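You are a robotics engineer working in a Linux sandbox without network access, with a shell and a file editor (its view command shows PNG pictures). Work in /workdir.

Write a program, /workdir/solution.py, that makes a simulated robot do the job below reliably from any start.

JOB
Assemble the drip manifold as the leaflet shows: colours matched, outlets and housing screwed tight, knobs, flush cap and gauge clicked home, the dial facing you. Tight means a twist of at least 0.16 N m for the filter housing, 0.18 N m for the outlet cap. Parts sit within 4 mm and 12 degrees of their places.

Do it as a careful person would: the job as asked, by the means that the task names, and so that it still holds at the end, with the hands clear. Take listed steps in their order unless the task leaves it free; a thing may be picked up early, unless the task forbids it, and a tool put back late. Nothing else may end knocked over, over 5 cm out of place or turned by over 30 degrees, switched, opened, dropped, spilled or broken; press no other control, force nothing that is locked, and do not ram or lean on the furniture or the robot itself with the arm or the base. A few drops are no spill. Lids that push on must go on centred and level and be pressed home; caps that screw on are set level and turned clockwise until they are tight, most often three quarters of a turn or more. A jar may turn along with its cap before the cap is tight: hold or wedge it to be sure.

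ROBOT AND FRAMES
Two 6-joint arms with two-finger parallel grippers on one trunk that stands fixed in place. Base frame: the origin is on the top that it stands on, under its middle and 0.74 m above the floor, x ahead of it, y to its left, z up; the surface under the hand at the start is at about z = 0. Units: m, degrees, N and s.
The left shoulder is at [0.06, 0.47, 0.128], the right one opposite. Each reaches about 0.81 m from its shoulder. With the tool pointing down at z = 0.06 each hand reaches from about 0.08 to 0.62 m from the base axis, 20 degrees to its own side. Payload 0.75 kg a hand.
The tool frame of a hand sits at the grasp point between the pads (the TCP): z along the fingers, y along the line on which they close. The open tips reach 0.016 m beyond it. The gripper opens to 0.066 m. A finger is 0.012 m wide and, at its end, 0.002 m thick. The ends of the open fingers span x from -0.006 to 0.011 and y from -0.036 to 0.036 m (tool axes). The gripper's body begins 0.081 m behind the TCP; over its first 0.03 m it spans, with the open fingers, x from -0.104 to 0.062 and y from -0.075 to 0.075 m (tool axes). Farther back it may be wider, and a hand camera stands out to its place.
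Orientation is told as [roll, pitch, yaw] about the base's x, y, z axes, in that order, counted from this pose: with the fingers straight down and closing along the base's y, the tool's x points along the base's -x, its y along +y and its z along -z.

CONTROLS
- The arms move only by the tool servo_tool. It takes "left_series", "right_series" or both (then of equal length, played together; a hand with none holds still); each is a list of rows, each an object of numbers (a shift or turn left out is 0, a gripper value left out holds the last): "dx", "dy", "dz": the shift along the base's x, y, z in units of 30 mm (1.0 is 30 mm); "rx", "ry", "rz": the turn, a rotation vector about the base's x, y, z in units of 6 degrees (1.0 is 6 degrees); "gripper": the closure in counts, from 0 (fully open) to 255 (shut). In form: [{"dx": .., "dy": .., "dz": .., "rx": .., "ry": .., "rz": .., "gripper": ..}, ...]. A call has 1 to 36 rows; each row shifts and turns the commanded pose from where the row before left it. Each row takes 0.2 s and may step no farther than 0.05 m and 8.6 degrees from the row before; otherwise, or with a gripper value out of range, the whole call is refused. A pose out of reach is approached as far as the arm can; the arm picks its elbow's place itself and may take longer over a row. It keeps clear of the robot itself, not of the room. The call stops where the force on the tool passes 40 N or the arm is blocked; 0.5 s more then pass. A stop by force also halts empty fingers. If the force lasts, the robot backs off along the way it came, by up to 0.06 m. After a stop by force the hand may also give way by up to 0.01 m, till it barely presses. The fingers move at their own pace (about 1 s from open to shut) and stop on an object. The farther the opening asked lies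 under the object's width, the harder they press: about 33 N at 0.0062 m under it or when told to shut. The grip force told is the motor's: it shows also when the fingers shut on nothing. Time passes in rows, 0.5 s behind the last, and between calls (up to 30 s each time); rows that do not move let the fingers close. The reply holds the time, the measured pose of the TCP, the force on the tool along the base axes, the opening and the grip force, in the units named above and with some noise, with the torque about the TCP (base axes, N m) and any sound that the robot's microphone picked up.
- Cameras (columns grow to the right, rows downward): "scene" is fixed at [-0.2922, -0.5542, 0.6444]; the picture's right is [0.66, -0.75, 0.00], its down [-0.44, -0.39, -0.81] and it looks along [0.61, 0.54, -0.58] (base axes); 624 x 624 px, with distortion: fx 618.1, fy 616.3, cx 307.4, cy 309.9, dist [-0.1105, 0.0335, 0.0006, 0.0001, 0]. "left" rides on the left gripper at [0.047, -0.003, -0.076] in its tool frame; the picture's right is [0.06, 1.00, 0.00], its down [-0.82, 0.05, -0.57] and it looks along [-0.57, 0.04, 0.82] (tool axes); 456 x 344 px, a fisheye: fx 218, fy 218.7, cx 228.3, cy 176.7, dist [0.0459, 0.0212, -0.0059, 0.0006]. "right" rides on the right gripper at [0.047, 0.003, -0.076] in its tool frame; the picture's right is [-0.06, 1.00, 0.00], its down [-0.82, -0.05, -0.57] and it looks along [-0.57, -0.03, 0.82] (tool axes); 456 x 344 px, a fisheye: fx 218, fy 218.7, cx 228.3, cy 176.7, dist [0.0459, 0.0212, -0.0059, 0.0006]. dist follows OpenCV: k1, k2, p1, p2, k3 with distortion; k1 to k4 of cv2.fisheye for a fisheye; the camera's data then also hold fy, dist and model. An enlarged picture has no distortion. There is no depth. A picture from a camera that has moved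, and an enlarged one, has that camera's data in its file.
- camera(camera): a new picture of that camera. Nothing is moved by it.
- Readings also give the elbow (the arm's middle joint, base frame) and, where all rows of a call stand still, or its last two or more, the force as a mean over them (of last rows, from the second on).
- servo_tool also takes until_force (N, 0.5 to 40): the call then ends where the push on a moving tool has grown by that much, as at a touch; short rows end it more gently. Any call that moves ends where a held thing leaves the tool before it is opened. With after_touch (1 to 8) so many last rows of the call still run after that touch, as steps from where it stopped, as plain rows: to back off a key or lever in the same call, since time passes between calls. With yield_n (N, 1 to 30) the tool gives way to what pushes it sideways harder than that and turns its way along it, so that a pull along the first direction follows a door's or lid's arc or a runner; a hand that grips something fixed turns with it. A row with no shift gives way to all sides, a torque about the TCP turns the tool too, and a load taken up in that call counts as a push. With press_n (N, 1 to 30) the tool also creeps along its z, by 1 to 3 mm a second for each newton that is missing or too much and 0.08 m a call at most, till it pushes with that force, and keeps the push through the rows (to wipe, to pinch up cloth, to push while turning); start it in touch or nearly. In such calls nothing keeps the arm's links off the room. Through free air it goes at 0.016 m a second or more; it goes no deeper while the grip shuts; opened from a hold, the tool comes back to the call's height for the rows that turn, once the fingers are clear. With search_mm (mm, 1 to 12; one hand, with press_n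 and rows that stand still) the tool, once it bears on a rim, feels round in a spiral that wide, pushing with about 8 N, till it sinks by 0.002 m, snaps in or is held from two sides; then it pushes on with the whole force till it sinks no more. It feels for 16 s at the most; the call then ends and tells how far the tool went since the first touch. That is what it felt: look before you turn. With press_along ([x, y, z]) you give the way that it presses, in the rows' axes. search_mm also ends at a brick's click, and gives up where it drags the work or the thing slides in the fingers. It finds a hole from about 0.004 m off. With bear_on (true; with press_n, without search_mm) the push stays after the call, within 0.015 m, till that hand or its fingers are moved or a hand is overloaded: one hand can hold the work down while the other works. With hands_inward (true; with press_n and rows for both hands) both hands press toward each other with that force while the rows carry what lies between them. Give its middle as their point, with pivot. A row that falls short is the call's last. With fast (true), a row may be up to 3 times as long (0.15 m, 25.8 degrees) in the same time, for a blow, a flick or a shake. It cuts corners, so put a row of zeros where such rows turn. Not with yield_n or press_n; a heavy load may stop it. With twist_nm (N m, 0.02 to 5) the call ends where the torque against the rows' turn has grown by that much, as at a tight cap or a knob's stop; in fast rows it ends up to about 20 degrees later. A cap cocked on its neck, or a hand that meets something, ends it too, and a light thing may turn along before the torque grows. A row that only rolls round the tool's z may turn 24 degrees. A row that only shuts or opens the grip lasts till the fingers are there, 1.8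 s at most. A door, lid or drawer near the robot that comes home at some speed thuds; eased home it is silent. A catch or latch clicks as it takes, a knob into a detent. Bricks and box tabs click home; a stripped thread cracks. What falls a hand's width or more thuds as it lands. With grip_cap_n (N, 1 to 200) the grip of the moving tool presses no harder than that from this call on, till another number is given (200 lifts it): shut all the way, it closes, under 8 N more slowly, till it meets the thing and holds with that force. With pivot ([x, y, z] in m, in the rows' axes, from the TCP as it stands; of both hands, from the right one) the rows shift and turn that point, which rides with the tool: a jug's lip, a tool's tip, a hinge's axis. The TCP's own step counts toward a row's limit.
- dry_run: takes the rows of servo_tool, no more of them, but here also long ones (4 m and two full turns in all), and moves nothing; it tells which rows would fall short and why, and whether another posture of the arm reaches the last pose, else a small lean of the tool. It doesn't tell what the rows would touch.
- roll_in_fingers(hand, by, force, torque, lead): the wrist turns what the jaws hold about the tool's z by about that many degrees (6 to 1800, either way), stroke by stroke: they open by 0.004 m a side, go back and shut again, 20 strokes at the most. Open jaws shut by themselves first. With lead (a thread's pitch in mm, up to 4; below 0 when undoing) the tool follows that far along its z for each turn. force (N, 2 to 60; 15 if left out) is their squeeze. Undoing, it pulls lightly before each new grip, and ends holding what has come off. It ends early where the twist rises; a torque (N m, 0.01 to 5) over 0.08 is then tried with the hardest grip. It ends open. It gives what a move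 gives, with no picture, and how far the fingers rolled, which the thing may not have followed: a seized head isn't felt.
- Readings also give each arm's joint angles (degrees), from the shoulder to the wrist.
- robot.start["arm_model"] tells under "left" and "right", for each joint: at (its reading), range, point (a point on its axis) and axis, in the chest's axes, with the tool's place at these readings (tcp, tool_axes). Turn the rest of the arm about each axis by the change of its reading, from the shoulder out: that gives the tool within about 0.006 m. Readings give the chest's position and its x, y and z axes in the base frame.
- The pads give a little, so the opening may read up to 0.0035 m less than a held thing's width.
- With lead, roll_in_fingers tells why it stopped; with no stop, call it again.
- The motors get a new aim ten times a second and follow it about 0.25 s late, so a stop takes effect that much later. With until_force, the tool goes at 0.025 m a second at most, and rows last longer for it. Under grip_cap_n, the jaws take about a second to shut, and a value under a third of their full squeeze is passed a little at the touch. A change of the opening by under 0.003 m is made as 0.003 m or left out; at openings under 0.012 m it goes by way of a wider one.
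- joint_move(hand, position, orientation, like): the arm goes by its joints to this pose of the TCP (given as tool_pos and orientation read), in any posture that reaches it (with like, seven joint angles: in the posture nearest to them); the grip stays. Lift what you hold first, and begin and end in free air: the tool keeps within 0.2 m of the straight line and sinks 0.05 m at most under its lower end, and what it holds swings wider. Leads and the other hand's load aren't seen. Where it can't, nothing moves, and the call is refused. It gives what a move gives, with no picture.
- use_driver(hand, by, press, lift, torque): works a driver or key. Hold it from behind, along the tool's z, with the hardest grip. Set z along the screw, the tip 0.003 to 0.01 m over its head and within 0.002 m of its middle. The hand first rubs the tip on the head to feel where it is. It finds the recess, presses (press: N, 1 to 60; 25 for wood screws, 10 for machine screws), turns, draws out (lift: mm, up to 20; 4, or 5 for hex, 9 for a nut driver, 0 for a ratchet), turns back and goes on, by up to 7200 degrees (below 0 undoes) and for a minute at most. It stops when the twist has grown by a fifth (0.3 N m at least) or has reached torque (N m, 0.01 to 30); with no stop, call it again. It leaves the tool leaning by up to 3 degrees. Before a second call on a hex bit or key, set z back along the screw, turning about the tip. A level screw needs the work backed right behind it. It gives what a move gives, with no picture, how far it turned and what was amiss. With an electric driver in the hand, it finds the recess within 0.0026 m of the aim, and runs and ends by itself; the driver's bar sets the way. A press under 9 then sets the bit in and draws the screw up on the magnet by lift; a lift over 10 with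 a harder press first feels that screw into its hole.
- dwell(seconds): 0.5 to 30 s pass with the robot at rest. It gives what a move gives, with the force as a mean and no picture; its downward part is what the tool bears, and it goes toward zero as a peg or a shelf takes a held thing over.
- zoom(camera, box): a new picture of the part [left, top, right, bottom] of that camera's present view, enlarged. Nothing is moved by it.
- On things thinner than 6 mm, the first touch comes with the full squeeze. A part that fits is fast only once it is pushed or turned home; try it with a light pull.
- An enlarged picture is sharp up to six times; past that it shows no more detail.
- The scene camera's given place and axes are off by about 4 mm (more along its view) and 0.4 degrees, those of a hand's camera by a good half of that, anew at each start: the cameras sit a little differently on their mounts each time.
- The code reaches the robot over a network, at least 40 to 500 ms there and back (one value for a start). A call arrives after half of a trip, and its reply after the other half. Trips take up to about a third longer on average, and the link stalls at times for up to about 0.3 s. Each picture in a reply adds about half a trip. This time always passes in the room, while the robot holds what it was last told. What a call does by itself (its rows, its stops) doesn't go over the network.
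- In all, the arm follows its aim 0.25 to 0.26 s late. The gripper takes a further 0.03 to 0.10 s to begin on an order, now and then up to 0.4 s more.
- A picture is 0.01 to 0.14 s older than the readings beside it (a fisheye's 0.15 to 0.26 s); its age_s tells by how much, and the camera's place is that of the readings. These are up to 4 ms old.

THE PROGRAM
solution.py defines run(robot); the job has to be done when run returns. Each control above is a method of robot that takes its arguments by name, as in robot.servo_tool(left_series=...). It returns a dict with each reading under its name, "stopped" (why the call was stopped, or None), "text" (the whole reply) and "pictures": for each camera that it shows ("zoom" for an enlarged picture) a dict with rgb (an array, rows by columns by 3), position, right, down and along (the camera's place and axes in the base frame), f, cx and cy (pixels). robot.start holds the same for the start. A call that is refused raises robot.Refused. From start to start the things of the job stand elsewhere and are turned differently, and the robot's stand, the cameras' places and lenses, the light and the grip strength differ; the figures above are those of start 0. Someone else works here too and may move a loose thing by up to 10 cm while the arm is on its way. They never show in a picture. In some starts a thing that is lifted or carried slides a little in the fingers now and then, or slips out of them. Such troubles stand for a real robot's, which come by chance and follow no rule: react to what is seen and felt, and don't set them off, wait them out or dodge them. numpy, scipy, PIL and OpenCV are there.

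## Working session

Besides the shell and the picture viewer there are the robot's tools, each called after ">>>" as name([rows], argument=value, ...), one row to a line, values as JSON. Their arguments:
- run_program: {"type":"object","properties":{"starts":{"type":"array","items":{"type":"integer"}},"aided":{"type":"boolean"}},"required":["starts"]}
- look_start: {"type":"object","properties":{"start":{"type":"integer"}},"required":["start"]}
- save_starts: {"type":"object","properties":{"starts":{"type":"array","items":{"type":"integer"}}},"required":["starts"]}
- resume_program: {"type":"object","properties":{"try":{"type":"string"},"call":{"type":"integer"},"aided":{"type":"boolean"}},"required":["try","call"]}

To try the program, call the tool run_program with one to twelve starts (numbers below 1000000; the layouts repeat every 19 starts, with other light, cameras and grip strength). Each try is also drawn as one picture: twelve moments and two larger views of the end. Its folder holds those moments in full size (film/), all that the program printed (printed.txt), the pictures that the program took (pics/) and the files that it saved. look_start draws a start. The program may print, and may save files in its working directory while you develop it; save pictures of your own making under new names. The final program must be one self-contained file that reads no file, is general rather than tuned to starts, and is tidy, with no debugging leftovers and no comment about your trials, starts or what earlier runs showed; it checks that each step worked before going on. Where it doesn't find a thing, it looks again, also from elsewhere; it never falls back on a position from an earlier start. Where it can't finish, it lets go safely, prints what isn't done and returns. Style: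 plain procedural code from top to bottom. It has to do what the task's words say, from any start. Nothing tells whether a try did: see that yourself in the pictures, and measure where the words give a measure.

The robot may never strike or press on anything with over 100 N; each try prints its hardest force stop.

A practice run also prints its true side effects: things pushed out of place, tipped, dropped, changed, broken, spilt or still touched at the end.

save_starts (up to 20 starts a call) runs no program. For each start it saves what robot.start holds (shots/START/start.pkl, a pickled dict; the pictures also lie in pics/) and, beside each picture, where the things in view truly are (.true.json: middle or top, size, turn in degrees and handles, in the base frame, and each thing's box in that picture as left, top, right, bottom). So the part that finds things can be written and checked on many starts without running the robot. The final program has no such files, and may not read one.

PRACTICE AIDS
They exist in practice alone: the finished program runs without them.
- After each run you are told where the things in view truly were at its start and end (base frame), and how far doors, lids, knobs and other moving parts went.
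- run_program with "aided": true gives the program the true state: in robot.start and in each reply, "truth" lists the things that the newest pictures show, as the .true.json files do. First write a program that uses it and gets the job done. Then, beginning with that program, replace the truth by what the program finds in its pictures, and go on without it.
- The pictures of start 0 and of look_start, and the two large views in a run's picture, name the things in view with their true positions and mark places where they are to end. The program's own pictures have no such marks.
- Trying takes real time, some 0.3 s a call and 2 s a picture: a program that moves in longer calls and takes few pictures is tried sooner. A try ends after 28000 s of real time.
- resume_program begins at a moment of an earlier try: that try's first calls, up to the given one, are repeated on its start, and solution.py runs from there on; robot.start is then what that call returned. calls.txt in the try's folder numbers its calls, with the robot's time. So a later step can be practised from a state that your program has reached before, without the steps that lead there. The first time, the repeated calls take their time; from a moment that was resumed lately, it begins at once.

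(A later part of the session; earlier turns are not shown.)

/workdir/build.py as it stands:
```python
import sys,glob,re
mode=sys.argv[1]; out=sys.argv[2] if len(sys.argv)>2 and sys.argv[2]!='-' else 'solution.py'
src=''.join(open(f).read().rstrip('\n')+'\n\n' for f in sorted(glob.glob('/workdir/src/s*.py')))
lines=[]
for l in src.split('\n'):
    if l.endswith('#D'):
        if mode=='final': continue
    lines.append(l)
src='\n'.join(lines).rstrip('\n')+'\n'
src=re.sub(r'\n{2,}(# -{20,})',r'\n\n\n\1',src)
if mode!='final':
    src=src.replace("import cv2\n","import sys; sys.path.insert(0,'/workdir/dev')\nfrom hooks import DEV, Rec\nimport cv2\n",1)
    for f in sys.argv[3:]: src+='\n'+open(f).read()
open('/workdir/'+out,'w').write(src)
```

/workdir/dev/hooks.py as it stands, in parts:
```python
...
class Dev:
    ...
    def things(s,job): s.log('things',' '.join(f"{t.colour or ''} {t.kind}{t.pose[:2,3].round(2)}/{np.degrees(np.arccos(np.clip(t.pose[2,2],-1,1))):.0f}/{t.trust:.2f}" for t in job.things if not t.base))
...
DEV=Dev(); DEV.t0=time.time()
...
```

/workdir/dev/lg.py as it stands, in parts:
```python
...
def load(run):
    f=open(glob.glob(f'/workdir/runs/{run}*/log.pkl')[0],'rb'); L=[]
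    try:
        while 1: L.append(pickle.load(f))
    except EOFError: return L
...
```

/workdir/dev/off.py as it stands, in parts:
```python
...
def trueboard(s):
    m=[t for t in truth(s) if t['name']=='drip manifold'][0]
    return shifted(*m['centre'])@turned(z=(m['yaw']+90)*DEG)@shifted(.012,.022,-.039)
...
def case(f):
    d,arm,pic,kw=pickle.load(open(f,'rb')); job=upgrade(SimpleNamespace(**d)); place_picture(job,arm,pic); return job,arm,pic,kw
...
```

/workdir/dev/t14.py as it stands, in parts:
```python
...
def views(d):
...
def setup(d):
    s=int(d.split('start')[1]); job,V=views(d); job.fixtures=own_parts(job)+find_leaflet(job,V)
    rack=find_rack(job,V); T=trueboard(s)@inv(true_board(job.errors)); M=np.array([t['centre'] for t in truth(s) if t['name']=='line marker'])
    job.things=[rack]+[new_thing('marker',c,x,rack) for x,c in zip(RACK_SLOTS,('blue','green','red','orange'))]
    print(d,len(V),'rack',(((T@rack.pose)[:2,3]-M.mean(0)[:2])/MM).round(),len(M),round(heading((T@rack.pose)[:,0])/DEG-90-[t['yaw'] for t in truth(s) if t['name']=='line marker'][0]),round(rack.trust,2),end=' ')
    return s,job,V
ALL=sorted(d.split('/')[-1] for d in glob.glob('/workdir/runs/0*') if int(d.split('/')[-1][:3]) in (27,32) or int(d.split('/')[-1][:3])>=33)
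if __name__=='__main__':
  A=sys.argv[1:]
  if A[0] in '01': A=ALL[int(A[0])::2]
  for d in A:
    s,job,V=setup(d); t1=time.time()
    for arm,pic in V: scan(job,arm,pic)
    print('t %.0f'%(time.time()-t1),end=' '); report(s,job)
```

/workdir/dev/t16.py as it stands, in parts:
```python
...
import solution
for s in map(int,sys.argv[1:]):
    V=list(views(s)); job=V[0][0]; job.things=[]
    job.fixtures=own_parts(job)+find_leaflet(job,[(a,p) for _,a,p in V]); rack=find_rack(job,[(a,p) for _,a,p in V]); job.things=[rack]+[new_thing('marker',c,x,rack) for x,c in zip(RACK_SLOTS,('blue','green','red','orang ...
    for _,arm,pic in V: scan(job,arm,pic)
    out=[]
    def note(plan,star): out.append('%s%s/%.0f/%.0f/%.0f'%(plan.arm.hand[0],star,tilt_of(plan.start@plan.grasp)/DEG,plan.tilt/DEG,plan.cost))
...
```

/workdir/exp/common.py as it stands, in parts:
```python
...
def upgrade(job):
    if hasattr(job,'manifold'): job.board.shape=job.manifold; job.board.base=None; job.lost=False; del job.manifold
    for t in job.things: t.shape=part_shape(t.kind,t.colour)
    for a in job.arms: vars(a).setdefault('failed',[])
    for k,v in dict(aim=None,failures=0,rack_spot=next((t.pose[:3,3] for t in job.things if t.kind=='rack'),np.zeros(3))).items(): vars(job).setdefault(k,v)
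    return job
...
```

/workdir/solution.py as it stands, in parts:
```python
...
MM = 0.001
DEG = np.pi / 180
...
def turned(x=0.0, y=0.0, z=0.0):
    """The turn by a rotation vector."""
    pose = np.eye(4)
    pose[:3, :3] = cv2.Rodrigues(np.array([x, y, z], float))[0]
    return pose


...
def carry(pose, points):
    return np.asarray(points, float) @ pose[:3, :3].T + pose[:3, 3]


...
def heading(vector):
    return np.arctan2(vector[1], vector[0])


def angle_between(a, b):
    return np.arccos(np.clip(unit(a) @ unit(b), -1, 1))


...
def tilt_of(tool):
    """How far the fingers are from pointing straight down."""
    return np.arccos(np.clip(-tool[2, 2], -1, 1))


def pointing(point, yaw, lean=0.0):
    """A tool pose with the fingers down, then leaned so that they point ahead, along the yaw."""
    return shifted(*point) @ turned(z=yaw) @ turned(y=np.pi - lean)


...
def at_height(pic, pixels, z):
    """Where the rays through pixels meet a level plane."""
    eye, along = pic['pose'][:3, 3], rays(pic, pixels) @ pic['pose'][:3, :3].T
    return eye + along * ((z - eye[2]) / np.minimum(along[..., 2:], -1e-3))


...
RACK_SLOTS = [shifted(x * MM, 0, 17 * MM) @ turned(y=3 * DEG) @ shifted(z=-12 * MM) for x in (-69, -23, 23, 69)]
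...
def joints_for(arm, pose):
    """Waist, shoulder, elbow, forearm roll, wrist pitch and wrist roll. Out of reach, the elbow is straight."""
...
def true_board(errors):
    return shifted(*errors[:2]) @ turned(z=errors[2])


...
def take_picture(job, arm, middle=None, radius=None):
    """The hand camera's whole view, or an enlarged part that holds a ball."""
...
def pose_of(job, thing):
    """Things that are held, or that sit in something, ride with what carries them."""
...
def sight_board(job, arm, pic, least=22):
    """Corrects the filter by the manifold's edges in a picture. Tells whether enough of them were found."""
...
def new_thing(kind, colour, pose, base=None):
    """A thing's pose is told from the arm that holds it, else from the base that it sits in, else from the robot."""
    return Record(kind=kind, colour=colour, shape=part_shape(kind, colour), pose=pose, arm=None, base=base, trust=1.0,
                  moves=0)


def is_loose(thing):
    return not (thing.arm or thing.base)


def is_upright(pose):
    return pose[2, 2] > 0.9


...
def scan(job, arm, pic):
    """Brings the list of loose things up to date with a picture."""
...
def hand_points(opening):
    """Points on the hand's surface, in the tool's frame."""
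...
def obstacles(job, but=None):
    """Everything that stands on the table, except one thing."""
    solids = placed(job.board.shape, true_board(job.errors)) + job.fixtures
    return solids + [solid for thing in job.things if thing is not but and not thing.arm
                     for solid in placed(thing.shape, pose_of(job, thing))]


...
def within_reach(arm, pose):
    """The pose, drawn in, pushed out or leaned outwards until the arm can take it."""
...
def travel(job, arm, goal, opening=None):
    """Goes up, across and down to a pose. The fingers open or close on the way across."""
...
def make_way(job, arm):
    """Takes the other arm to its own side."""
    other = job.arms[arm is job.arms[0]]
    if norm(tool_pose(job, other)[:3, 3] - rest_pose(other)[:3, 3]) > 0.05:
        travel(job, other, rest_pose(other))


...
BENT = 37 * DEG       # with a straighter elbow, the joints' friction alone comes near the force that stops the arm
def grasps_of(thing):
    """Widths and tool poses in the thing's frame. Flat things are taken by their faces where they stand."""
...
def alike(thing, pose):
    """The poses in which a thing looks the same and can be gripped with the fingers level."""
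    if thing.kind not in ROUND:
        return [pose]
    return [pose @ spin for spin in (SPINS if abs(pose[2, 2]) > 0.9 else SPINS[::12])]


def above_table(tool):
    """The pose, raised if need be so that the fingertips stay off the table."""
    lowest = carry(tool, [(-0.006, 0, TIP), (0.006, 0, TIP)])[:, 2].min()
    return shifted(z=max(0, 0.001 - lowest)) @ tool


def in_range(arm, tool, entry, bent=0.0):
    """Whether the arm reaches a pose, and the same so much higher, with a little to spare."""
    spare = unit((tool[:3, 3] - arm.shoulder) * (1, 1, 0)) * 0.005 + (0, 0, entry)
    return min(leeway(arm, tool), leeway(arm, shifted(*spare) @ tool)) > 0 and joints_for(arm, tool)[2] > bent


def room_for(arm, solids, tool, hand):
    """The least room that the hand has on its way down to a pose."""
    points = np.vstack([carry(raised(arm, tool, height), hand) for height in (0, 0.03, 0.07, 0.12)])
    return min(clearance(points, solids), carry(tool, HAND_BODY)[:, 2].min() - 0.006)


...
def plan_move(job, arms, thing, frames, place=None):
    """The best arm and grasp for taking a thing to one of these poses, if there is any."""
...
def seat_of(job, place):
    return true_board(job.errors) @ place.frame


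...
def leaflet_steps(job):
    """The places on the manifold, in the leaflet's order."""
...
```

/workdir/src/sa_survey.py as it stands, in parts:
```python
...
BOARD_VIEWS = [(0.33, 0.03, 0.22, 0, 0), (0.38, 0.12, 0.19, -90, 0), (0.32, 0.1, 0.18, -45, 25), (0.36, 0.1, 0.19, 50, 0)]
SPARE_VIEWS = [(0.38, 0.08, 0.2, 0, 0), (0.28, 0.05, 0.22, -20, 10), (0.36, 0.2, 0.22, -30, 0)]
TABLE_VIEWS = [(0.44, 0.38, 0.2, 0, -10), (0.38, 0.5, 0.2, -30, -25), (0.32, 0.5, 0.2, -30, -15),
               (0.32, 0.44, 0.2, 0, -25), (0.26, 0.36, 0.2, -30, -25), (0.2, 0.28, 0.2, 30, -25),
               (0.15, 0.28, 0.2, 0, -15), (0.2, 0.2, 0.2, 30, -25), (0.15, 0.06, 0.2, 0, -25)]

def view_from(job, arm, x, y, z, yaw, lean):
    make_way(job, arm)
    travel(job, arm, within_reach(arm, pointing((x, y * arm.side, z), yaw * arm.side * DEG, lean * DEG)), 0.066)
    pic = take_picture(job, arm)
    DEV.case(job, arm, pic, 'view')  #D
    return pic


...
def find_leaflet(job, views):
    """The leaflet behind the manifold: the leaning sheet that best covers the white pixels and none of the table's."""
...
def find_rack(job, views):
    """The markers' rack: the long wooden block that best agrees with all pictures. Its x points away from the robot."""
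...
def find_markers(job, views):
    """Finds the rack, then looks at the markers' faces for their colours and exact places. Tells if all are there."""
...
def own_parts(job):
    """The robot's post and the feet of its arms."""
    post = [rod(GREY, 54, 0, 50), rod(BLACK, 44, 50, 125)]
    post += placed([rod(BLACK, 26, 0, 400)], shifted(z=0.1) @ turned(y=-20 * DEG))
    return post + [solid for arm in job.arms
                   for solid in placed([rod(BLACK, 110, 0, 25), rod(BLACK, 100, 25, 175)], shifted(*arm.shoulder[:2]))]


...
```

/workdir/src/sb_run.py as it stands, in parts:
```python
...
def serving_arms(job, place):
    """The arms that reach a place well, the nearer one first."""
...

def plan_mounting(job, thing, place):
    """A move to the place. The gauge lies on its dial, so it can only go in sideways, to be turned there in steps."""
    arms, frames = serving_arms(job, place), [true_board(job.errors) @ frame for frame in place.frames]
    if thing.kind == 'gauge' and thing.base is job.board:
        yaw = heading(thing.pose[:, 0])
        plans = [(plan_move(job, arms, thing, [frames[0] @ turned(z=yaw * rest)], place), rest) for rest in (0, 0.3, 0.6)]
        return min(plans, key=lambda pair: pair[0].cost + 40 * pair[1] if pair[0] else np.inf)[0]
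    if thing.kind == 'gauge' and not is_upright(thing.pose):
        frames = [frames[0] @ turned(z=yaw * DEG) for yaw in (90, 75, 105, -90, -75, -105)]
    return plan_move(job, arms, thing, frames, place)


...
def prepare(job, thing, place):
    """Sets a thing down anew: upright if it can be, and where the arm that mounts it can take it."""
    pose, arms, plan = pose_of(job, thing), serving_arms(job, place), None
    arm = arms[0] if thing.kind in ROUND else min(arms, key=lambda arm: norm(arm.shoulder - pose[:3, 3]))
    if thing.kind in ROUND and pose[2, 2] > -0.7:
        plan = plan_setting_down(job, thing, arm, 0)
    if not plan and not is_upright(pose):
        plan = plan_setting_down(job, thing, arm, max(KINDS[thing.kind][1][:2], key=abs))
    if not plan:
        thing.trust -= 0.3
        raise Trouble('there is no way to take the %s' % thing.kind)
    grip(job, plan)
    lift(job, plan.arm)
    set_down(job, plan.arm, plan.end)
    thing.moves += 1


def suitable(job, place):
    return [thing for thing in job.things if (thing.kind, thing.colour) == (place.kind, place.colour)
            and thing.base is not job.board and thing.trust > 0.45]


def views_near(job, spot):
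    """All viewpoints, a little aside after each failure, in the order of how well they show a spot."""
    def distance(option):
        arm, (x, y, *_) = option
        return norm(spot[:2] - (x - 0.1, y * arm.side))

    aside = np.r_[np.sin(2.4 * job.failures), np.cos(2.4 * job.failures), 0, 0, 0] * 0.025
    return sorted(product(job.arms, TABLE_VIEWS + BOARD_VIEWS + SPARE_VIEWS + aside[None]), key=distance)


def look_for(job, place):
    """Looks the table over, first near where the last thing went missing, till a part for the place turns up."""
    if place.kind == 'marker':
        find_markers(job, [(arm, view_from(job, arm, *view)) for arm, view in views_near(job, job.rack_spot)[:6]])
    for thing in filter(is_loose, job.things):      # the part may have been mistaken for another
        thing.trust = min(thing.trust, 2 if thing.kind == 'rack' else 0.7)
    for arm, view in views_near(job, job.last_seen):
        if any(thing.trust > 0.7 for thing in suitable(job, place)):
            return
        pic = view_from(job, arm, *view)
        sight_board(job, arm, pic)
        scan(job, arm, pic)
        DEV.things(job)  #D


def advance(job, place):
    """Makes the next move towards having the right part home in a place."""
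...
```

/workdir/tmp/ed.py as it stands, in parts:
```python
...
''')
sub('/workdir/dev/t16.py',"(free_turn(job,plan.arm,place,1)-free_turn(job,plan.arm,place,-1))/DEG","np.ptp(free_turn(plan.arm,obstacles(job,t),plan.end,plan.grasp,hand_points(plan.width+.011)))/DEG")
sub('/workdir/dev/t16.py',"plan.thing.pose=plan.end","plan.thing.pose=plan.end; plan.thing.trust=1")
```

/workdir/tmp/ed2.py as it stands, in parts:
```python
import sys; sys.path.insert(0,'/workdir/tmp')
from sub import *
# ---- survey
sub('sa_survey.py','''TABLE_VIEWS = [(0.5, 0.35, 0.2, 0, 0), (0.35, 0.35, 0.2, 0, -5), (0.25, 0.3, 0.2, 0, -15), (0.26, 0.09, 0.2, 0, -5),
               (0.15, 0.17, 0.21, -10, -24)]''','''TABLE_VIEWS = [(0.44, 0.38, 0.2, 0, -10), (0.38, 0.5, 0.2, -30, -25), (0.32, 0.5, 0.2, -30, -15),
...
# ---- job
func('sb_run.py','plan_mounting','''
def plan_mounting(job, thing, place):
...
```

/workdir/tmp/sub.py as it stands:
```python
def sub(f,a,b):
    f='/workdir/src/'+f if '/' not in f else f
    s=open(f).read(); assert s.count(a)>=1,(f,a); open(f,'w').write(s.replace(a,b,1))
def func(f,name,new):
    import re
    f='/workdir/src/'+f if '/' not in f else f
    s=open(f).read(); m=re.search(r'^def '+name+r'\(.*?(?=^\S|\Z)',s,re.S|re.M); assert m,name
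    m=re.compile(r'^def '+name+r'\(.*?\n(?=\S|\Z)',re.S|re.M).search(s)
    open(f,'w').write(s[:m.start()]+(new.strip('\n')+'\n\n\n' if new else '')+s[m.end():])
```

```bash
cd /workdir && cat > tmp/ed3.py <<'E'
import sys; sys.path.insert(0,'/workdir/tmp')
from sub import *
func('sb_run.py','views_near','''
def views_near(job, spot):
    """All viewpoints, a little aside after each failure, in the order of how well they show a spot."""
    def distance(option):
        arm, view = option
        return norm(spot - at_height(dict(arm.lens, pose=view_pose(arm, *view) @ arm.mount), (arm.lens['cx'], 90), 0))

    aside = np.r_[np.sin(2.4 * job.failures), np.cos(2.4 * job.failures), 0, 0, 0] * 0.025
    return sorted(product(job.arms, np.add(TABLE_VIEWS + BOARD_VIEWS + SPARE_VIEWS, aside)), key=distance)
''')
func('sb_run.py','look_for','''
def look_for(job, place):
    """Looks the table over, first near where the last thing went missing, till a part for the place turns up."""
    if place.kind == 'marker':
        find_markers(job, [(arm, view_from(job, arm, *view)) for arm, view in views_near(job, job.rack_spot)[:6]])
    for arm, view in views_near(job, job.last_seen):
        if any(thing.trust > 0.7 for thing in suitable(job, place)):
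            return
        pic = view_from(job, arm, *view)
        sight_board(job, arm, pic)
        scan(job, arm, pic)
        DEV.things(job)  #D
    for thing in job.things:      # it may have been mistaken for another thing, so the next look judges all anew
        if is_loose(thing) and thing.kind != 'rack':
            thing.trust = min(thing.trust, 0.69)
''')
func('sa_survey.py','view_from','''
def view_pose(arm, x, y, z, yaw, lean):
    return within_reach(arm, pointing((x, y * arm.side, z), yaw * arm.side * DEG, lean * DEG))


def view_from(job, arm, *view):
    make_way(job, arm)
    travel(job, arm, view_pose(arm, *view), 0.066)
    pic = take_picture(job, arm)
    DEV.case(job, arm, pic, 'view')  #D
    return pic
''')
sub('/workdir/dev/t16.py','''for s in map(int,sys.argv[1:]):
    V=list(views(s)); job=V[0][0]; job.things=[]
    job.fixtures=own_parts(job)+find_leaflet(job,[(a,p) for _,a,p in V]); rack=find_rack(job,[(a,p) for _,a,p in V]); job.things=[rack]+[new_thing('marker',c,x,rack) for x,c in zip(RACK_SLOTS,('blue','green','red','orange'))]
    for _,arm,pic in V: scan(job,arm,pic)
''','''A=sys.argv[1:]
if A[0] in '01': A=[d for d in ALL if d[:3]!='032'][int(A[0])::2]
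for d in A:
    s,job,V=setup(d)
    for arm,pic in V: scan(job,arm,pic)
''')
E
python tmp/ed3.py && python build.py dev solution.py exp/common.py && cd dev && (python t16.py 0 > ../tmp/a.txt 2>&1 & python t16.py 1 > ../tmp/b.txt 2>&1; wait); cat ../tmp/a.txt ../tmp/b.txt | cut -c1-700 | sed 's/ rack .* 4 / /'
```

```text
027_start0 18 -1 1.79 0 30 |kno l/0/0/3 |kno r/7/7/3 |kno r/8/8/3 |kno r/0/0/3 |ins l/8/8/8 |ins r/8/8/7 |ins r/7/7/7 |ins l*/0/0/0 r/7/7/7 |cap l/8/8/4 (120) |cap r/0/0/1 (300) |cap r/0/0/1 (290) |cap l*/0/0/0 r/0/0/1 (300) |scr l/0/0/0 |hou l*/36/60/24 l/0/0/0 (290) |flu l/0/0/11 |gau l*/45/45/35 l/45/45/21 (yaw 90 room 10) l/7/7/12 (yaw 0 room 12) |mar r/30/30/10 |mar r/15/15/3 |mar r/3/0/1 |mar r/3/0/1
027_start10 18 -1 1.8 10 16 |kno l/15/15/4 |kno r/0/0/3 |kno r/0/0/3 |kno r/0/0/3 |ins l/15/15/8 |ins r/30/30/14 |ins r/8/8/7 |ins r/7/7/7 |cap l/23/23/10 (100) |cap r/8/8/5 (110) |cap r/0/0/1 (290) |cap r/0/0/1 (290) |scr l/0/0/0 |hou l*/44/52/23 l/0/0/0 (300) |flu l/0/0/11 |gau l/45/45/21 (yaw 90 room 10) l/8/8/15 (yaw 0 room 12) |mar r/38/38/14 |mar r/23/23/6 |mar r/8/8/2 |mar r/3/0/1
027_start2 18 0 1.73 2 18 |kno r/15/15/4 |kno r/0/0/3 |kno r/0/0/3 |kno r/0/0/3 |ins l/23/23/10 |ins r/8/8/7 |ins r/7/7/7 |ins l*/0/0/0 r/7/7/7 |cap l/23/23/9 (100) |cap r/8/8/5 (110) |cap r/7/7/2 (300) |cap r/30/30/10 (190) |scr l/8/8/1 |hou l*/44/52/27 l/0/0/0 (300) |flu l/15/15/13 |gau l/38/52/23 (yaw 90 room 7) l/8/8/15 (yaw -0 room 12) |mar r/38/38/14 |mar r/23/23/6 |mar r/8/8/1 |mar r/3/0/1
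027_start4 18 16 |kno l/8/8/3 |kno r/0/0/3 |kno r/0/0/3 |kno r/8/8/3 |ins l/15/15/8 |ins r/8/8/7 |ins r/7/7/7 |ins r/7/7/7 |cap l/23/23/9 (100) |cap r/15/15/5 (130) |cap r/0/0/1 (290) |cap r/0/0/1 (290) |scr l/0/0/0 |hou l*/44/52/23 l/0/0/1 (300) |flu l/0/0/11 |gau l*/0/0/0 l/45/45/21 (yaw 90 room 10) l/8/8/15 (yaw 0 room 12) |mar r/38/38/14 |mar r/23/23/6 |mar r/8/8/1 |mar r/3/0/1
027_start7 18 1 1.72 7 17 |kno l/8/8/3 |kno r/0/0/3 |kno r/0/0/3 |kno r/0/0/3 |ins l/15/15/8 |ins l*/7/7/1 r/8/8/7 |ins r/7/7/7 |ins r/7/7/7 |cap l/23/23/10 (100) |cap r/8/8/4 (120) |cap r/0/0/1 (290) |cap r/0/0/1 (290) |scr l/0/0/0 |hou l*/36/60/24 l/0/0/0 (300) |flu l/0/0/10 |gau l/30/60/25 (yaw 90 room 6) l/8/8/15 (yaw -0 room 12) |mar r/38/38/14 |mar r/23/23/6 |mar r/8/8/1 |mar r/3/0/1
033_start22 18 1 1.82 22 19 |kno l/0/0/3 |kno r/0/0/3 |kno r/0/0/3 |kno r/0/0/3 |ins l/15/15/8 |ins l*/0/0/0 r/8/8/7 |ins r/8/8/7 |ins r/7/7/7 |cap l/15/15/7 (120) |cap r/15/15/5 (130) |cap r/0/0/1 (290) |cap l*/0/0/0 r/0/0/1 (300) |scr l/0/0/0 |hou l*/2/2/2 l*/44/52/23 l/0/0/1 (300) |flu l/0/0/11 |gau r/38/52/19 (yaw -105 room 12) l/0/0/7 (yaw -0 room 12) |mar r/38/38/14 |mar r/23/23/6 |mar r/8/8/2 |mar r/3/0/1
033_start25 18 0 1.75 no cap is to be seen; trying again
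no cap is to be seen; trying again
no cap is to be seen; trying again
no cap is to be seen; trying again
no cap is to be seen; trying again
no cap is to be seen; trying again
no cap is to be seen; trying again
no cap is to be seen; trying again
no cap is to be seen; trying again
no cap is to be seen; trying again
no cap is to be seen; trying again
no cap is to be seen; trying again
no cap is to be seen; trying again
no cap is to be seen; trying again
no cap is to be seen; trying again
no cap is to be seen; trying again
no screen is to be seen; trying again
no screen is to be seen; trying again
no screen is to be seen; trying again
no screen is to be seen; trying again
no screen is to be seen; trying again
no screen is to be seen; trying again
no screen is to be seen; trying again
no screen is to be seen; trying again
no screen is to be seen; trying again
no screen is to be seen; trying again
no screen is to be seen; trying again
no screen is to be seen; trying again
no screen is to be seen; trying again
no screen is to be seen; trying again
no screen is to be seen; trying again
no screen is to be seen; trying again
25 17 |kno l/0/0/3 |kno r/0/0/3 |kno r/0/0/3 |kno r/0/0/3 |ins l/15/15/8 |ins l/15/15/8 |ins r/8/8/7 |ins l*/0/0/0 r/7/7/7 |cap l/0/0/1 (300) |cap r/15/15/5 (130) |cap r/0/0/1 (300) |cap LOOK LOOK LOOK LOOK LOOK LOOK LOOK LOOK LOOK LOOK LOOK LOOK LOOK LOOK LOOK LOOK FAIL |scr LOOK LOOK LOOK LOOK LOOK LOOK LOOK LOOK LOOK LOOK LOOK LOOK LOOK LOOK LOOK LOOK FAIL |hou l*/44/52/24 l/0/0/0 (300) |flu l/0/0/11 |gau l*/0/0/1 l/45/45/21 (yaw 90 room 10) l/7/7/12 (yaw 0 room 12) |mar r/38/38/14 |mar r/23/23/6 |mar r/8/8/1 |mar r/3/0/1
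033_start27 18 -2 1.77 27 23 |kno l/0/0/3 |kno r/0/0/3 |kno r/0/0/3 |kno r/0/0/3 |ins l/7/7/7 |ins l/8/8/7 |ins r/8/8/7 |ins l*/0/0/0 r/7/7/7 |cap l/0/0/1 (290) |cap r/8/8/5 (110) |cap r/0/0/1 (300) |cap r/0/0/1 (290) |scr l/0/0/0 |hou l*/36/60/24 l/0/0/0 (290) |flu l/15/15/13 |gau l*/0/0/0 r/38/52/21 (yaw -105 room 12) l/0/0/7 (yaw -0 room 12) |mar r/38/38/14 |mar r/23/23/6 |mar r/3/0/1 |mar r/3/0/1
033_start29 24 1 1.81 29 18 |kno l/15/15/4 |kno r/0/0/3 |kno r/0/0/3 |kno r/0/0/3 |ins l/15/15/8 |ins r/30/30/14 |ins r/8/8/7 |ins r/7/7/7 |cap l/23/23/10 (100) |cap r/8/8/5 (110) |cap r/0/0/1 (290) |cap r/0/0/1 (290) |scr l/0/0/0 |hou l*/44/52/23 l/0/0/0 (300) |flu l*/38/52/32 l/0/0/11 |gau l/45/45/21 (yaw 90 room 10) l/8/8/15 (yaw -0 room 12) |mar r/38/38/14 |mar r/23/23/6 |mar r/8/8/2 |mar r/3/0/1
033_start31 18 0 1.79 there is no way to take the gauge; trying again
there is no way to take the gauge; trying again
no gauge is to be seen; trying again
no gauge is to be seen; trying again
no gauge is to be seen; trying again
no gauge is to be seen; trying again
no gauge is to be seen; trying again
no gauge is to be seen; trying again
no gauge is to be seen; trying again
no gauge is to be seen; trying again
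no gauge is to be seen; trying again
no gauge is to be seen; trying again
no gauge is to be seen; trying again
no gauge is to be seen; trying again
31 20 |kno r/0/0/3 |kno r/0/0/3 |kno r/7/7/3 |kno r/0/0/3 |ins r/8/8/7 |ins r/15/15/8 |ins r/8/8/7 |ins r/7/7/7 |cap r/8/8/5 (110) |cap r/0/0/1 (300) |cap r/23/23/6 (290) |cap LOOK l*/45/45/22 r/0/0/2 (290) |scr l/8/8/1 |hou l*/36/60/25 l/15/15/4 (140) |flu l/8/8/12 |gau l*/0/0/0 l/45/45/21 (yaw 90 room 10) LOOK LOOK LOOK LOOK LOOK LOOK LOOK LOOK LOOK LOOK LOOK LOOK FAIL |mar r/23/23/6 |mar r/8/8/1 |mar r/3/0/1 |mar r/3/0/1
027_start1 18 -3 1.69 1 20 |kno r/0/0/3 |kno r/0/0/3 |kno r/8/8/4 |kno r/0/0/3 |ins l*/0/0/0 r/8/8/7 |ins l*/0/0/0 r/7/7/7 |ins r/7/7/7 |ins r/15/15/8 |cap r/15/15/5 (130) |cap r/0/0/1 (300) |cap r/15/15/3 (290) |cap l*/8/8/2 r*/45/45/22 r/0/0/1 (300) |scr l/0/0/0 |hou l*/44/52/24 l/0/0/1 (290) |flu l/0/0/11 |gau l/45/45/21 (yaw 90 room 10) l/15/15/18 (yaw 0 room 12) |mar r/23/23/6 |mar r/8/8/2 |mar r/3/0/1 |mar r/3/0/1
027_start12 18 0 1.8 there is no way to take the gauge; trying again
there is no way to take the gauge; trying again
no gauge is to be seen; trying again
no gauge is to be seen; trying again
no gauge is to be seen; trying again
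no gauge is to be seen; trying again
no gauge is to be seen; trying again
no gauge is to be seen; trying again
no gauge is to be seen; trying again
no gauge is to be seen; trying again
no gauge is to be seen; trying again
no gauge is to be seen; trying again
no gauge is to be seen; trying again
no gauge is to be seen; trying again
12 24 |kno r/0/0/3 |kno r/0/0/3 |kno r/0/0/3 |kno r/0/0/3 |ins r/8/8/7 |ins r/15/15/8 |ins r/8/8/7 |ins r/7/7/7 |cap r/8/8/5 (110) |cap r/0/0/1 (300) |cap r/23/23/6 (290) |cap l*/0/0/1 r*/45/45/22 r/0/0/2 (290) |scr l/8/8/1 |hou l*/36/60/25 l/15/15/4 (140) |flu l/8/8/12 |gau l*/0/0/0 l/45/45/21 (yaw 90 room 10) LOOK LOOK LOOK LOOK LOOK LOOK LOOK LOOK LOOK LOOK LOOK LOOK FAIL |mar r/23/23/6 |mar r/8/8/1 |mar r/3/0/1 |mar r/3/0/1
027_start3 18 -1 1.82 3 19 |kno l/0/0/3 |kno r/0/0/3 |kno r/0/0/3 |kno r/0/0/3 |ins l/15/15/8 |ins l*/0/0/0 r/8/8/7 |ins r/8/8/7 |ins r/7/7/7 |cap l/15/15/7 (120) |cap r/15/15/6 (120) |cap r/0/0/1 (290) |cap l*/0/0/0 r/0/0/1 (300) |scr l/0/0/0 |hou l*/36/60/33 l/0/0/1 (300) |flu l/0/0/11 |gau r/38/52/19 (yaw -105 room 12) l/0/0/7 (yaw -0 room 12) |mar r/38/38/14 |mar r/23/23/6 |mar r/8/8/1 |mar r/3/0/1
027_start5 18 1 1.74 5 16 |kno l/0/0/3 |kno l/8/8/3 |kno r/0/0/3 |kno r/0/0/3 |ins l/8/8/7 |ins l/15/15/8 |ins r/8/8/7 |ins r/7/7/7 |cap l/7/7/8 (80) |cap l/15/15/8 (90) |cap r/8/8/4 (130) |cap r/8/8/2 (290) |scr l/0/0/0 |hou l*/44/52/24 l/0/0/1 (290) |flu l/0/0/10 |gau l/45/45/22 (yaw 90 room 10) l/7/7/12 (yaw 0 room 12) |mar r/53/52/27 |mar r/38/38/14 |mar r/23/23/6 |mar r/8/8/1
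027_start8 18 -2 1.8 8 23 |kno l/0/0/3 |kno r/0/0/3 |kno r/0/0/3 |kno r/0/0/3 |ins l/7/7/7 |ins l/8/8/7 |ins r/8/8/7 |ins l*/0/0/0 r/7/7/7 |cap l/0/0/1 (290) |cap r/8/8/5 (110) |cap r/0/0/1 (300) |cap r/0/0/1 (290) |scr l/0/0/0 |hou l*/36/60/24 l/0/0/0 (290) |flu l/15/15/13 |gau l*/0/0/0 r/38/52/21 (yaw -105 room 12) l/0/0/7 (yaw 0 room 12) |mar r/38/38/14 |mar r/23/23/6 |mar r/3/0/1 |mar r/3/0/1
033_start24 18 1 1.75 24 16 |kno l/0/0/3 |kno l/8/8/3 |kno r/0/0/3 |kno r/0/0/3 |ins l/8/8/7 |ins l/15/15/8 |ins r/8/8/7 |ins r/7/7/7 |cap l/0/0/7 (290) |cap l/15/15/8 (90) |cap r/8/8/4 (130) |cap r/8/8/2 (290) |scr l/0/0/0 |hou l*/44/52/24 l/0/0/1 (290) |flu l/0/0/10 |gau l/45/45/25 (yaw 90 room 10) l/7/7/12 (yaw 0 room 12) |mar r/53/52/27 |mar r/38/38/14 |mar r/23/23/6 |mar r/8/8/1
033_start26 18 1 1.71 26 19 |kno l/8/8/3 |kno r/0/0/3 |kno r/8/8/3 |kno r/0/0/3 |ins l/15/15/8 |ins l*/7/7/1 r/8/8/7 |ins r/7/7/7 |ins r/7/7/7 |cap l/23/23/10 (100) |cap r/8/8/5 (110) |cap r/0/0/1 (290) |cap r/0/0/1 (290) |scr l/0/0/0 |hou l*/36/60/24 l/0/0/0 (300) |flu l/0/0/10 |gau l/30/60/25 (yaw 90 room 6) l/8/8/15 (yaw -0 room 12) |mar r/38/38/14 |mar r/23/23/6 |mar r/8/8/1 |mar r/3/0/1
033_start28 24 0 1.76 28 19 |kno l/8/8/3 |kno r/0/0/3 |kno r/0/0/3 |kno r/8/7/4 |ins l/15/15/8 |ins r/30/30/14 |ins r/7/7/7 |ins l*/0/0/0 r/7/7/7 |cap l/23/23/10 (100) |cap r/8/8/4 (120) |cap r/0/0/1 (290) |cap r/0/0/1 (290) |scr l/0/0/0 |hou l*/36/60/24 l/0/0/1 (300) |flu l/0/0/11 |gau l/30/60/26 (yaw 90 room 6) l/8/8/15 (yaw -0 room 12) |mar r/38/38/14 |mar r/23/23/6 |mar r/8/8/1 |mar r/3/0/1
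033_start30 24 -3 1.78 30 22 |kno l/8/8/3 |kno r/0/0/3 |kno r/8/8/3 |kno r/0/0/3 |ins l/8/8/7 |ins l/15/15/9 |ins r/15/15/8 |ins l*/0/0/0 r/7/7/7 |cap l/8/8/3 (160) |cap r/15/15/13 (80) |cap r/0/0/1 (290) |cap r/0/0/1 (300) |scr l/0/0/0 |hou l*/2/2/1 l*/44/52/23 l/0/0/1 (290) |flu l/0/0/11 |gau l*/8/8/4 l/45/45/22 (yaw 90 room 10) l/7/7/12 (yaw -0 room 12) |mar r/23/23/6 |mar r/8/8/2 |mar r/3/0/1 |mar r/3/0/1
033_start32 24 1 1.75 32 17 |kno l/8/8/3 |kno r/0/0/3 |kno r/8/8/5 |kno r/0/0/3 |ins l/15/15/8 |ins r/8/8/7 |ins r/7/7/7 |ins r/7/7/7 |cap l/23/23/11 (90) |cap r/15/15/5 (130) |cap r/0/0/1 (300) |cap r/0/0/1 (290) |scr l/0/0/0 |hou l*/44/52/23 l/0/0/0 (300) |flu l/0/0/10 |gau l*/0/0/1 l/38/52/24 (yaw 90 room 7) l/8/8/15 (yaw -0 room 12) |mar r/38/38/14 |mar r/23/23/6 |mar r/8/8/2 |mar r/3/0/1
```

```bash
cd /workdir/dev && cat > t36.py <<'E'
from t14 import *
import solution
# gauge: which grasps are free at which yaw
for s in range(19):
    B=trueboard(s); g=carry(B,(0,.06,0)); print(s,g[:2],'yaw %.0f'%(heading(B[:,0])/DEG),'dist',np.round([norm(g[:2]-(.06,.47)),norm(g[:2]-(.06,-.47))],2),end=' | ' if s%2==0 else '\n')
print()
s,job,V=setup(sys.argv[1]); print()
P=leaflet_steps(job); job.things=[]
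for p in P[:15]: job.things.append(new_thing(p.kind,p.colour,p.frame,job.board))
place=P[15]; t=new_thing('gauge',None,place.frame,job.board); solids=obstacles(job)
yaws=range(-105,106,15)
print(' '*26,' '.join('%4d'%y for y in yaws))
for arm in job.arms:
  for w,g in grasps_of(t):
    if tilt_of(g)>40*DEG: continue
    row=[]
    for y in yaws:
        tool=seat_of(job,place)@turned(z=y*DEG)@g
        row.append('   .' if not in_range(arm,tool,.02) else '%3.0f%s'%(room_for(arm,solids,tool,hand_points(w+.011))/MM,' ' if joints_for(arm,tool)[2]>BENT else '*'))
    print('%5s'%arm.hand,'cam %2.0f'%g[1,0],'lean to %4.0f '%(-np.arcsin(g[1,2])/DEG),' '.join(row))
E
python t36.py 033_start31
```

```text
0 [0.41 0.08] yaw 0 dist [0.52 0.65] | 1 [0.43 0.03] yaw -3 dist [0.57 0.62]
2 [0.45 0.07] yaw 0 dist [0.56 0.66] | 3 [0.43 0.09] yaw -1 dist [0.53 0.67]
4 [0.45 0.07] yaw 0 dist [0.56 0.66] | 5 [0.43 0.14] yaw 0 dist [0.5  0.71]
6 [0.4  0.12] yaw 0 dist [0.49 0.68] | 7 [0.45 0.07] yaw 0 dist [0.56 0.66]
8 [0.38 0.12] yaw 0 dist [0.47 0.67] | 9 [0.45 0.07] yaw 0 dist [0.56 0.66]
10 [0.45 0.07] yaw 0 dist [0.56 0.66] | 11 [0.38 0.07] yaw 0 dist [0.51 0.63]
12 [0.44 0.  ] yaw 2 dist [0.61 0.61] | 13 [0.45 0.07] yaw 0 dist [0.56 0.66]
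14 [0.45 0.07] yaw -1 dist [0.56 0.66] | 15 [0.45 0.12] yaw 0 dist [0.52 0.7 ]
16 [0.45 0.07] yaw 0 dist [0.56 0.66] | 17 [0.45 0.08] yaw 0 dist [0.55 0.67]
18 [0.44 0.13] yaw 2 dist [0.51 0.71] | 
033_start31 18 rack [ 3. -1.] 4 0 1.79 
                           -105  -90  -75  -60  -45  -30  -15    0   15   30   45   60   75   90  105
 left cam -1 lean to   38     .    .    .    .    .    .  -2    7   -2   -1   -6    0    9   12     .
 left cam -1 lean to   30     .    .    .    .    .    .   5   12    5    2     .  -1    8   12     .
 left cam -1 lean to   22     .    .    .    .    .    .    .  12   12     .    .   3    9     .    .
 left cam -1 lean to   15     .    .    .    .    .    .    .    .    .    .    .   5*    .    .    .
 left cam -1 lean to    7     .    .    .    .    .    .    .    .    .    .    .    .    .    .    .
 left cam -1 lean to   -0     .    .    .    .    .    .    .    .    .    .    .    .    .    .    .
 left cam -1 lean to   -7     .    .    .    .    .    .    .    .    .    .    .    .    .    .    .
 left cam -1 lean to  -15     .    .    .    .    .    .    .    .    .    .    .    .    .    .    .
 left cam -1 lean to  -23    9     .    .    .    .    .    .    .    .    .    .    .    .    .    .
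 left cam -1 lean to  -30    8   12     .    .    .    .    .    .    .    .    .    .    .    .    .
 left cam -1 lean to  -38    9   12     .    .    .    .    .    .    .    .    .    .    .    .    .
 left cam  1 lean to  -38    9   12     .    .    .    .    .    .    .    .    .    .    .    .    .
 left cam  1 lean to  -30    8   12     .    .    .    .    .    .    .    .    .    .    .    .    .
 left cam  1 lean to  -22    9     .    .    .    .    .    .    .    .    .    .    .    .    .    .
 left cam  1 lean to  -15     .    .    .    .    .    .    .    .    .    .    .    .    .    .    .
 left cam  1 lean to   -7     .    .    .    .    .    .    .    .    .    .    .    .    .    .    .
 left cam  1 lean to    0     .    .    .    .    .    .    .    .    .    .    .    .    .    .    .
 left cam  1 lean to    7     .    .    .    .    .    .    .    .    .    .    .    .    .    .    .
 left cam  1 lean to   15     .    .    .    .    .    .    .    .    .  11*   7*   5*    .    .    .
 left cam  1 lean to   23     .    .    .    .    .    .    .  12   12    6    2    3    9     .    .
 left cam  1 lean to   30     .    .    .    .    .    .   5   12    5    2   -2   -1    8   12     .
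 left cam  1 lean to   38     .    .    .    .    .    .  -2    7   -2   -1   -6    0    9   12     .
right cam -1 lean to   38     .    .    .    .    .    .    .    .    .    .    .    .   9*  12   12 
right cam -1 lean to   30     .    .    .    .    .    .    .    .    .    .    .    .    .  12   12 
right cam -1 lean to   22     .    .    .    .    .    .    .    .    .    .    .    .    .  12*  12 
right cam -1 lean to   15     .    .    .    .    .    .    .    .    .    .    .    .    .    .    .
right cam -1 lean to    7     .    .    .    .    .    .    .    .    .    .    .    .    .    .    .
right cam -1 lean to   -0     .    .    .    .    .    .    .    .    .    .    .    .    .    .    .
right cam -1 lean to   -7     .    .    .    .    .    .    .    .    .    .    .    .    .    .    .
right cam -1 lean to  -15     .    .    .  12*  12*  12*    .    .    .    .    .    .    .    .    .
right cam -1 lean to  -23     .  12*  12   12   12   12   12   12     .    .    .    .    .    .    .
right cam -1 lean to  -30     .  12   12   12   12   12   12   12   12*    .    .    .    .    .    .
right cam -1 lean to  -38    9*  12   12   12   12   12   12   12   12     .    .    .    .    .    .
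right cam  1 lean to  -38    9*  12   12   12     .  12   12   12   12     .    .    .    .    .    .
right cam  1 lean to  -30     .  12   12   12     .  12   12   12   12*    .    .    .    .    .    .
right cam  1 lean to  -22     .  12*  12   12     .  12   12   12     .    .    .    .    .    .    .
right cam  1 lean to  -15     .    .    .  12*    .    .    .    .    .    .    .    .    .    .    .
right cam  1 lean to   -7     .    .    .    .    .    .    .    .    .    .    .    .    .    .    .
right cam  1 lean to    0     .    .    .    .    .    .    .    .    .    .    .    .    .    .    .
right cam  1 lean to    7     .    .    .    .    .    .    .    .    .    .    .    .    .    .    .
right cam  1 lean to   15     .    .    .    .    .    .    .    .    .    .    .    .    .    .    .
right cam  1 lean to   23     .    .    .    .    .    .    .    .    .    .    .    .    .  12*  12 
right cam  1 lean to   30     .    .    .    .    .    .    .    .    .    .    .    .    .  12   12 
right cam  1 lean to   38     .    .    .    .    .    .    .    .    .    .    .    .   9*  12   12 
```

```bash
cd /workdir && cat > tmp/ed4.py <<'E'
import sys; sys.path.insert(0,'/workdir/tmp')
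from sub import *
func('sb_run.py','plan_mounting','''
def bringing_arms(job, place):
    """The gauge lies on its dial, so it goes in sideways, with its back to the arm. It must then be free to turn."""
    def turnable(arm):
        gauge = new_thing('gauge', None, place.frames[0] @ turned(z=arm.side * 90 * DEG), job.board)
        plan = plan_move(job, arms, gauge, [true_board(job.errors) @ place.frames[0]], place)
        return plan and plan.cost < 28

    arms = serving_arms(job, place)
    return place.kind == 'gauge' and list(filter(turnable, arms)) or arms


def plan_mounting(job, thing, place):
    """A move to the place. A gauge that stands in it sideways may have to be turned in steps."""
    frames = [true_board(job.errors) @ frame for frame in place.frames]
    if thing.kind == 'gauge' and not is_upright(thing.pose):
        frames = [frames[0] @ turned(z=yaw * DEG) for yaw in (90, 75, 105, -90, -75, -105)]
        return plan_move(job, bringing_arms(job, place), thing, frames, place)
    for rest in (0, 0.3, 0.6) if thing.kind == 'gauge' else (0,):
        ends = [frame @ turned(z=rest * heading(thing.pose[:, 0])) for frame in frames]
        plan = plan_move(job, serving_arms(job, place), thing, ends, place)
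        if plan:
            return plan
    return None
''')
sub('sb_run.py',"pose, arms, plan = pose_of(job, thing), serving_arms(job, place), None","pose, arms, plan = pose_of(job, thing), bringing_arms(job, place), None")
sub('/workdir/dev/t16.py',"    out=[]\n","    out=[]; solution.print=lambda *a:0\n")
E
python tmp/ed4.py && python build.py dev solution.py exp/common.py && cd dev && (python t16.py 033_start31 027_start1 033_start22 > ../tmp/a.txt 2>&1 & python t16.py 027_start12 033_start27 033_start29 > ../tmp/b.txt 2>&1; wait); cat ../tmp/a.txt ../tmp/b.txt | sed 's/ rack.*|gau/ gau/' | cut -c1-300; grep -n -E "TROUBLE|TAKE" ../runs/033_start25/dev.txt | tail -14 | cut -c1-200; ls ../runs/033_start25/cp | sort -n | tail -8 | tr '\n' ' '
```

```text
033_start31 18 gau l*/0/0/0 r/38/52/21 (yaw -105 room 12) r/45/45/27 (yaw -0 room 12) |mar r/23/23/6 |mar r/8/8/1 |mar r/3/0/1 |mar r/3/0/1
027_start1 18 gau l/45/45/21 (yaw 90 room 10) l/15/15/18 (yaw 0 room 12) |mar r/23/23/6 |mar r/8/8/2 |mar r/3/0/1 |mar r/3/0/1
033_start22 18 gau r/38/52/19 (yaw -105 room 12) l/0/0/7 (yaw -0 room 12) |mar r/38/38/14 |mar r/23/23/6 |mar r/8/8/2 |mar r/3/0/1
027_start12 18 gau l*/0/0/0 r/38/52/21 (yaw -105 room 12) r/45/45/27 (yaw -0 room 12) |mar r/23/23/6 |mar r/8/8/1 |mar r/3/0/1 |mar r/3/0/1
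033_start27 18 gau l*/0/0/0 r/38/52/21 (yaw -105 room 12) l/0/0/7 (yaw -0 room 12) |mar r/38/38/14 |mar r/23/23/6 |mar r/3/0/1 |mar r/3/0/1
033_start29 24 gau l/45/45/21 (yaw 90 room 10) l/8/8/15 (yaw -0 room 12) |mar r/38/38/14 |mar r/23/23/6 |mar r/8/8/2 |mar r/3/0/1
589:#727 TROUBLE the cap cannot be taken as planned
591:#729 TAKE None cap right [ 0.26  0.04 -0.  ] cost 1.62 tilts 0.13 0.00 room 9.45 t 1325.60
653:#813 TROUBLE there is no way to take the screen
659:#817 TROUBLE there is no way to take the screen
665:#821 TROUBLE there is no way to take the screen
671:#825 TROUBLE there is no way to take the screen
677:#829 TROUBLE there is no way to take the screen
683:#833 TROUBLE there is no way to take the screen
689:#837 TROUBLE there is no way to take the screen
695:#841 TROUBLE there is no way to take the screen
701:#845 TROUBLE there is no way to take the screen
707:#849 TROUBLE there is no way to take the screen
713:#853 TROUBLE there is no way to take the screen
719:#857 TROUBLE there is no way to take the screen
829.pkl 833.pkl 837.pkl 841.pkl 845.pkl 849.pkl 853.pkl 857.pkl 
```

```bash
cd /workdir && sed -i 's/for yaw in (90, 75, 105, -90, -75, -105)/for yaw in (90, 80, -90, -80)/' src/sb_run.py && python build.py dev solution.py exp/common.py && cd dev && (python t16.py 033_start31 027_start1 033_start22 033_start30 > ../tmp/a.txt 2>&1 & python t16.py 033_start26 033_start27 033_start32 > ../tmp/b.txt 2>&1; wait); cat ../tmp/a.txt ../tmp/b.txt | sed 's/ rack.*|gau/ gau/' | cut -c1-100; cat > t37.py <<'E'
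from off import *
job=upgrade(SimpleNamespace(**pickle.load(open('/workdir/runs/033_start25/cp/813.pkl','rb')))); job.fixtures=own_parts(job)+job.fixtures[7:]
for t in job.things:
    if is_loose(t): print(t.kind,t.pose[:3,3],t.pose[:3,2],round(t.trust,2))
t=[t for t in job.things if t.kind=='screen'][0]; print(true_board(job.errors)[:3,3])
solids=obstacles(job,t)
for w,g in grasps_of(t):
  for fr in alike(t,t.pose):
    tool=above_table(fr@g)
    if tilt_of(tool)<67*DEG: print('%.0f'%(tilt_of(tool)/DEG),'axis %.0f'%(angle_between(tool[:3,2],-fr[:3,2])/DEG),[(in_range(a,tool,.02),round(room_for(a,solids,tool,hand_points(w+.012))/MM)) for a in job.arms])
E
python t37.py
```

```text
033_start31 18 gau l*/0/0/0 r/38/52/21 (yaw -80 room 11) r/23/23/8 (yaw -0 room 12) |mar r/23/23/6 |
027_start1 18 gau l/45/45/21 (yaw 90 room 10) l/15/15/18 (yaw 0 room 12) |mar r/23/23/6 |mar r/8/8/2
033_start22 18 gau r/38/52/20 (yaw -80 room 11) l/0/0/6 (yaw -0 room 12) |mar r/38/38/14 |mar r/23/2
033_start30 24 gau l*/8/8/4 l/45/45/22 (yaw 90 room 10) l/7/7/12 (yaw -0 room 12) |mar r/23/23/6 |ma
033_start26 18 gau l/30/60/25 (yaw 90 room 6) l/8/8/15 (yaw -0 room 12) |mar r/38/38/14 |mar r/23/23
033_start27 18 gau l*/0/0/0 l/45/45/21 (yaw 90 room 10) l/7/7/12 (yaw -0 room 12) |mar r/38/38/14 |m
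033_start32 24 gau l*/0/0/1 l/38/52/24 (yaw 90 room 7) l/8/8/15 (yaw -0 room 12) |mar r/38/38/14 |ma
rack [ 0.41 -0.3  -0.  ] [-0.01 -0.    1.  ] 1.75
stand [0.22 0.24 0.  ] [0. 0. 1.] 1.02
flush cap [0.27 0.12 0.  ] [0. 0. 1.] 0.87
gauge [0.1  0.28 0.01] [0.64 0.77 0.  ] 1.07
housing [0.24 0.45 0.03] [-0.3  -0.95 -0.1 ] 1.01
screen [0.3  0.07 0.01] [-0.13 -0.99  0.  ] 0.58
[0.39 0.05 0.  ]
60 axis 150 [(np.True_, -34), (np.False_, -34)]
52 axis 142 [(np.True_, -15), (np.False_, -15)]
45 axis 135 [(np.True_, -9), (np.False_, 3)]
38 axis 127 [(np.True_, -8), (np.False_, 12)]
30 axis 120 [(np.True_, -7), (np.False_, 10)]
23 axis 112 [(np.True_, -7), (np.False_, 3)]
15 axis 105 [(np.True_, -7), (np.False_, -4)]
7 axis 97 [(np.True_, -7), (np.True_, -7)]
0 axis 90 [(np.True_, -7), (np.True_, -7)]
8 axis 82 [(np.True_, -7), (np.True_, -7)]
15 axis 75 [(np.True_, -7), (np.True_, -7)]
23 axis 68 [(np.True_, -6), (np.True_, -6)]
30 axis 60 [(np.False_, -7), (np.True_, -7)]
38 axis 53 [(np.False_, 0), (np.True_, -8)]
45 axis 45 [(np.False_, 3), (np.False_, -9)]
52 axis 38 [(np.False_, 1), (np.True_, -8)]
60 axis 30 [(np.False_, -6), (np.True_, -9)]
60 axis 30 [(np.False_, -34), (np.True_, -34)]
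52 axis 38 [(np.False_, -15), (np.True_, -15)]
45 axis 45 [(np.False_, 3), (np.False_, -9)]
38 axis 53 [(np.False_, 0), (np.True_, -8)]
30 axis 60 [(np.False_, -7), (np.True_, -7)]
23 axis 68 [(np.True_, -6), (np.True_, -6)]
15 axis 75 [(np.True_, -7), (np.True_, -7)]
8 axis 83 [(np.True_, -7), (np.True_, -7)]
0 axis 90 [(np.True_, -7), (np.True_, -7)]
8 axis 97 [(np.True_, -7), (np.True_, -7)]
15 axis 105 [(np.True_, -7), (np.False_, -4)]
23 axis 112 [(np.True_, -7), (np.False_, 3)]
30 axis 120 [(np.True_, -7), (np.False_, 10)]
38 axis 127 [(np.True_, -8), (np.False_, 12)]
45 axis 135 [(np.True_, -9), (np.False_, 7)]
52 axis 142 [(np.True_, -8), (np.False_, 7)]
60 axis 150 [(np.True_, -9), (np.False_, -9)]
```

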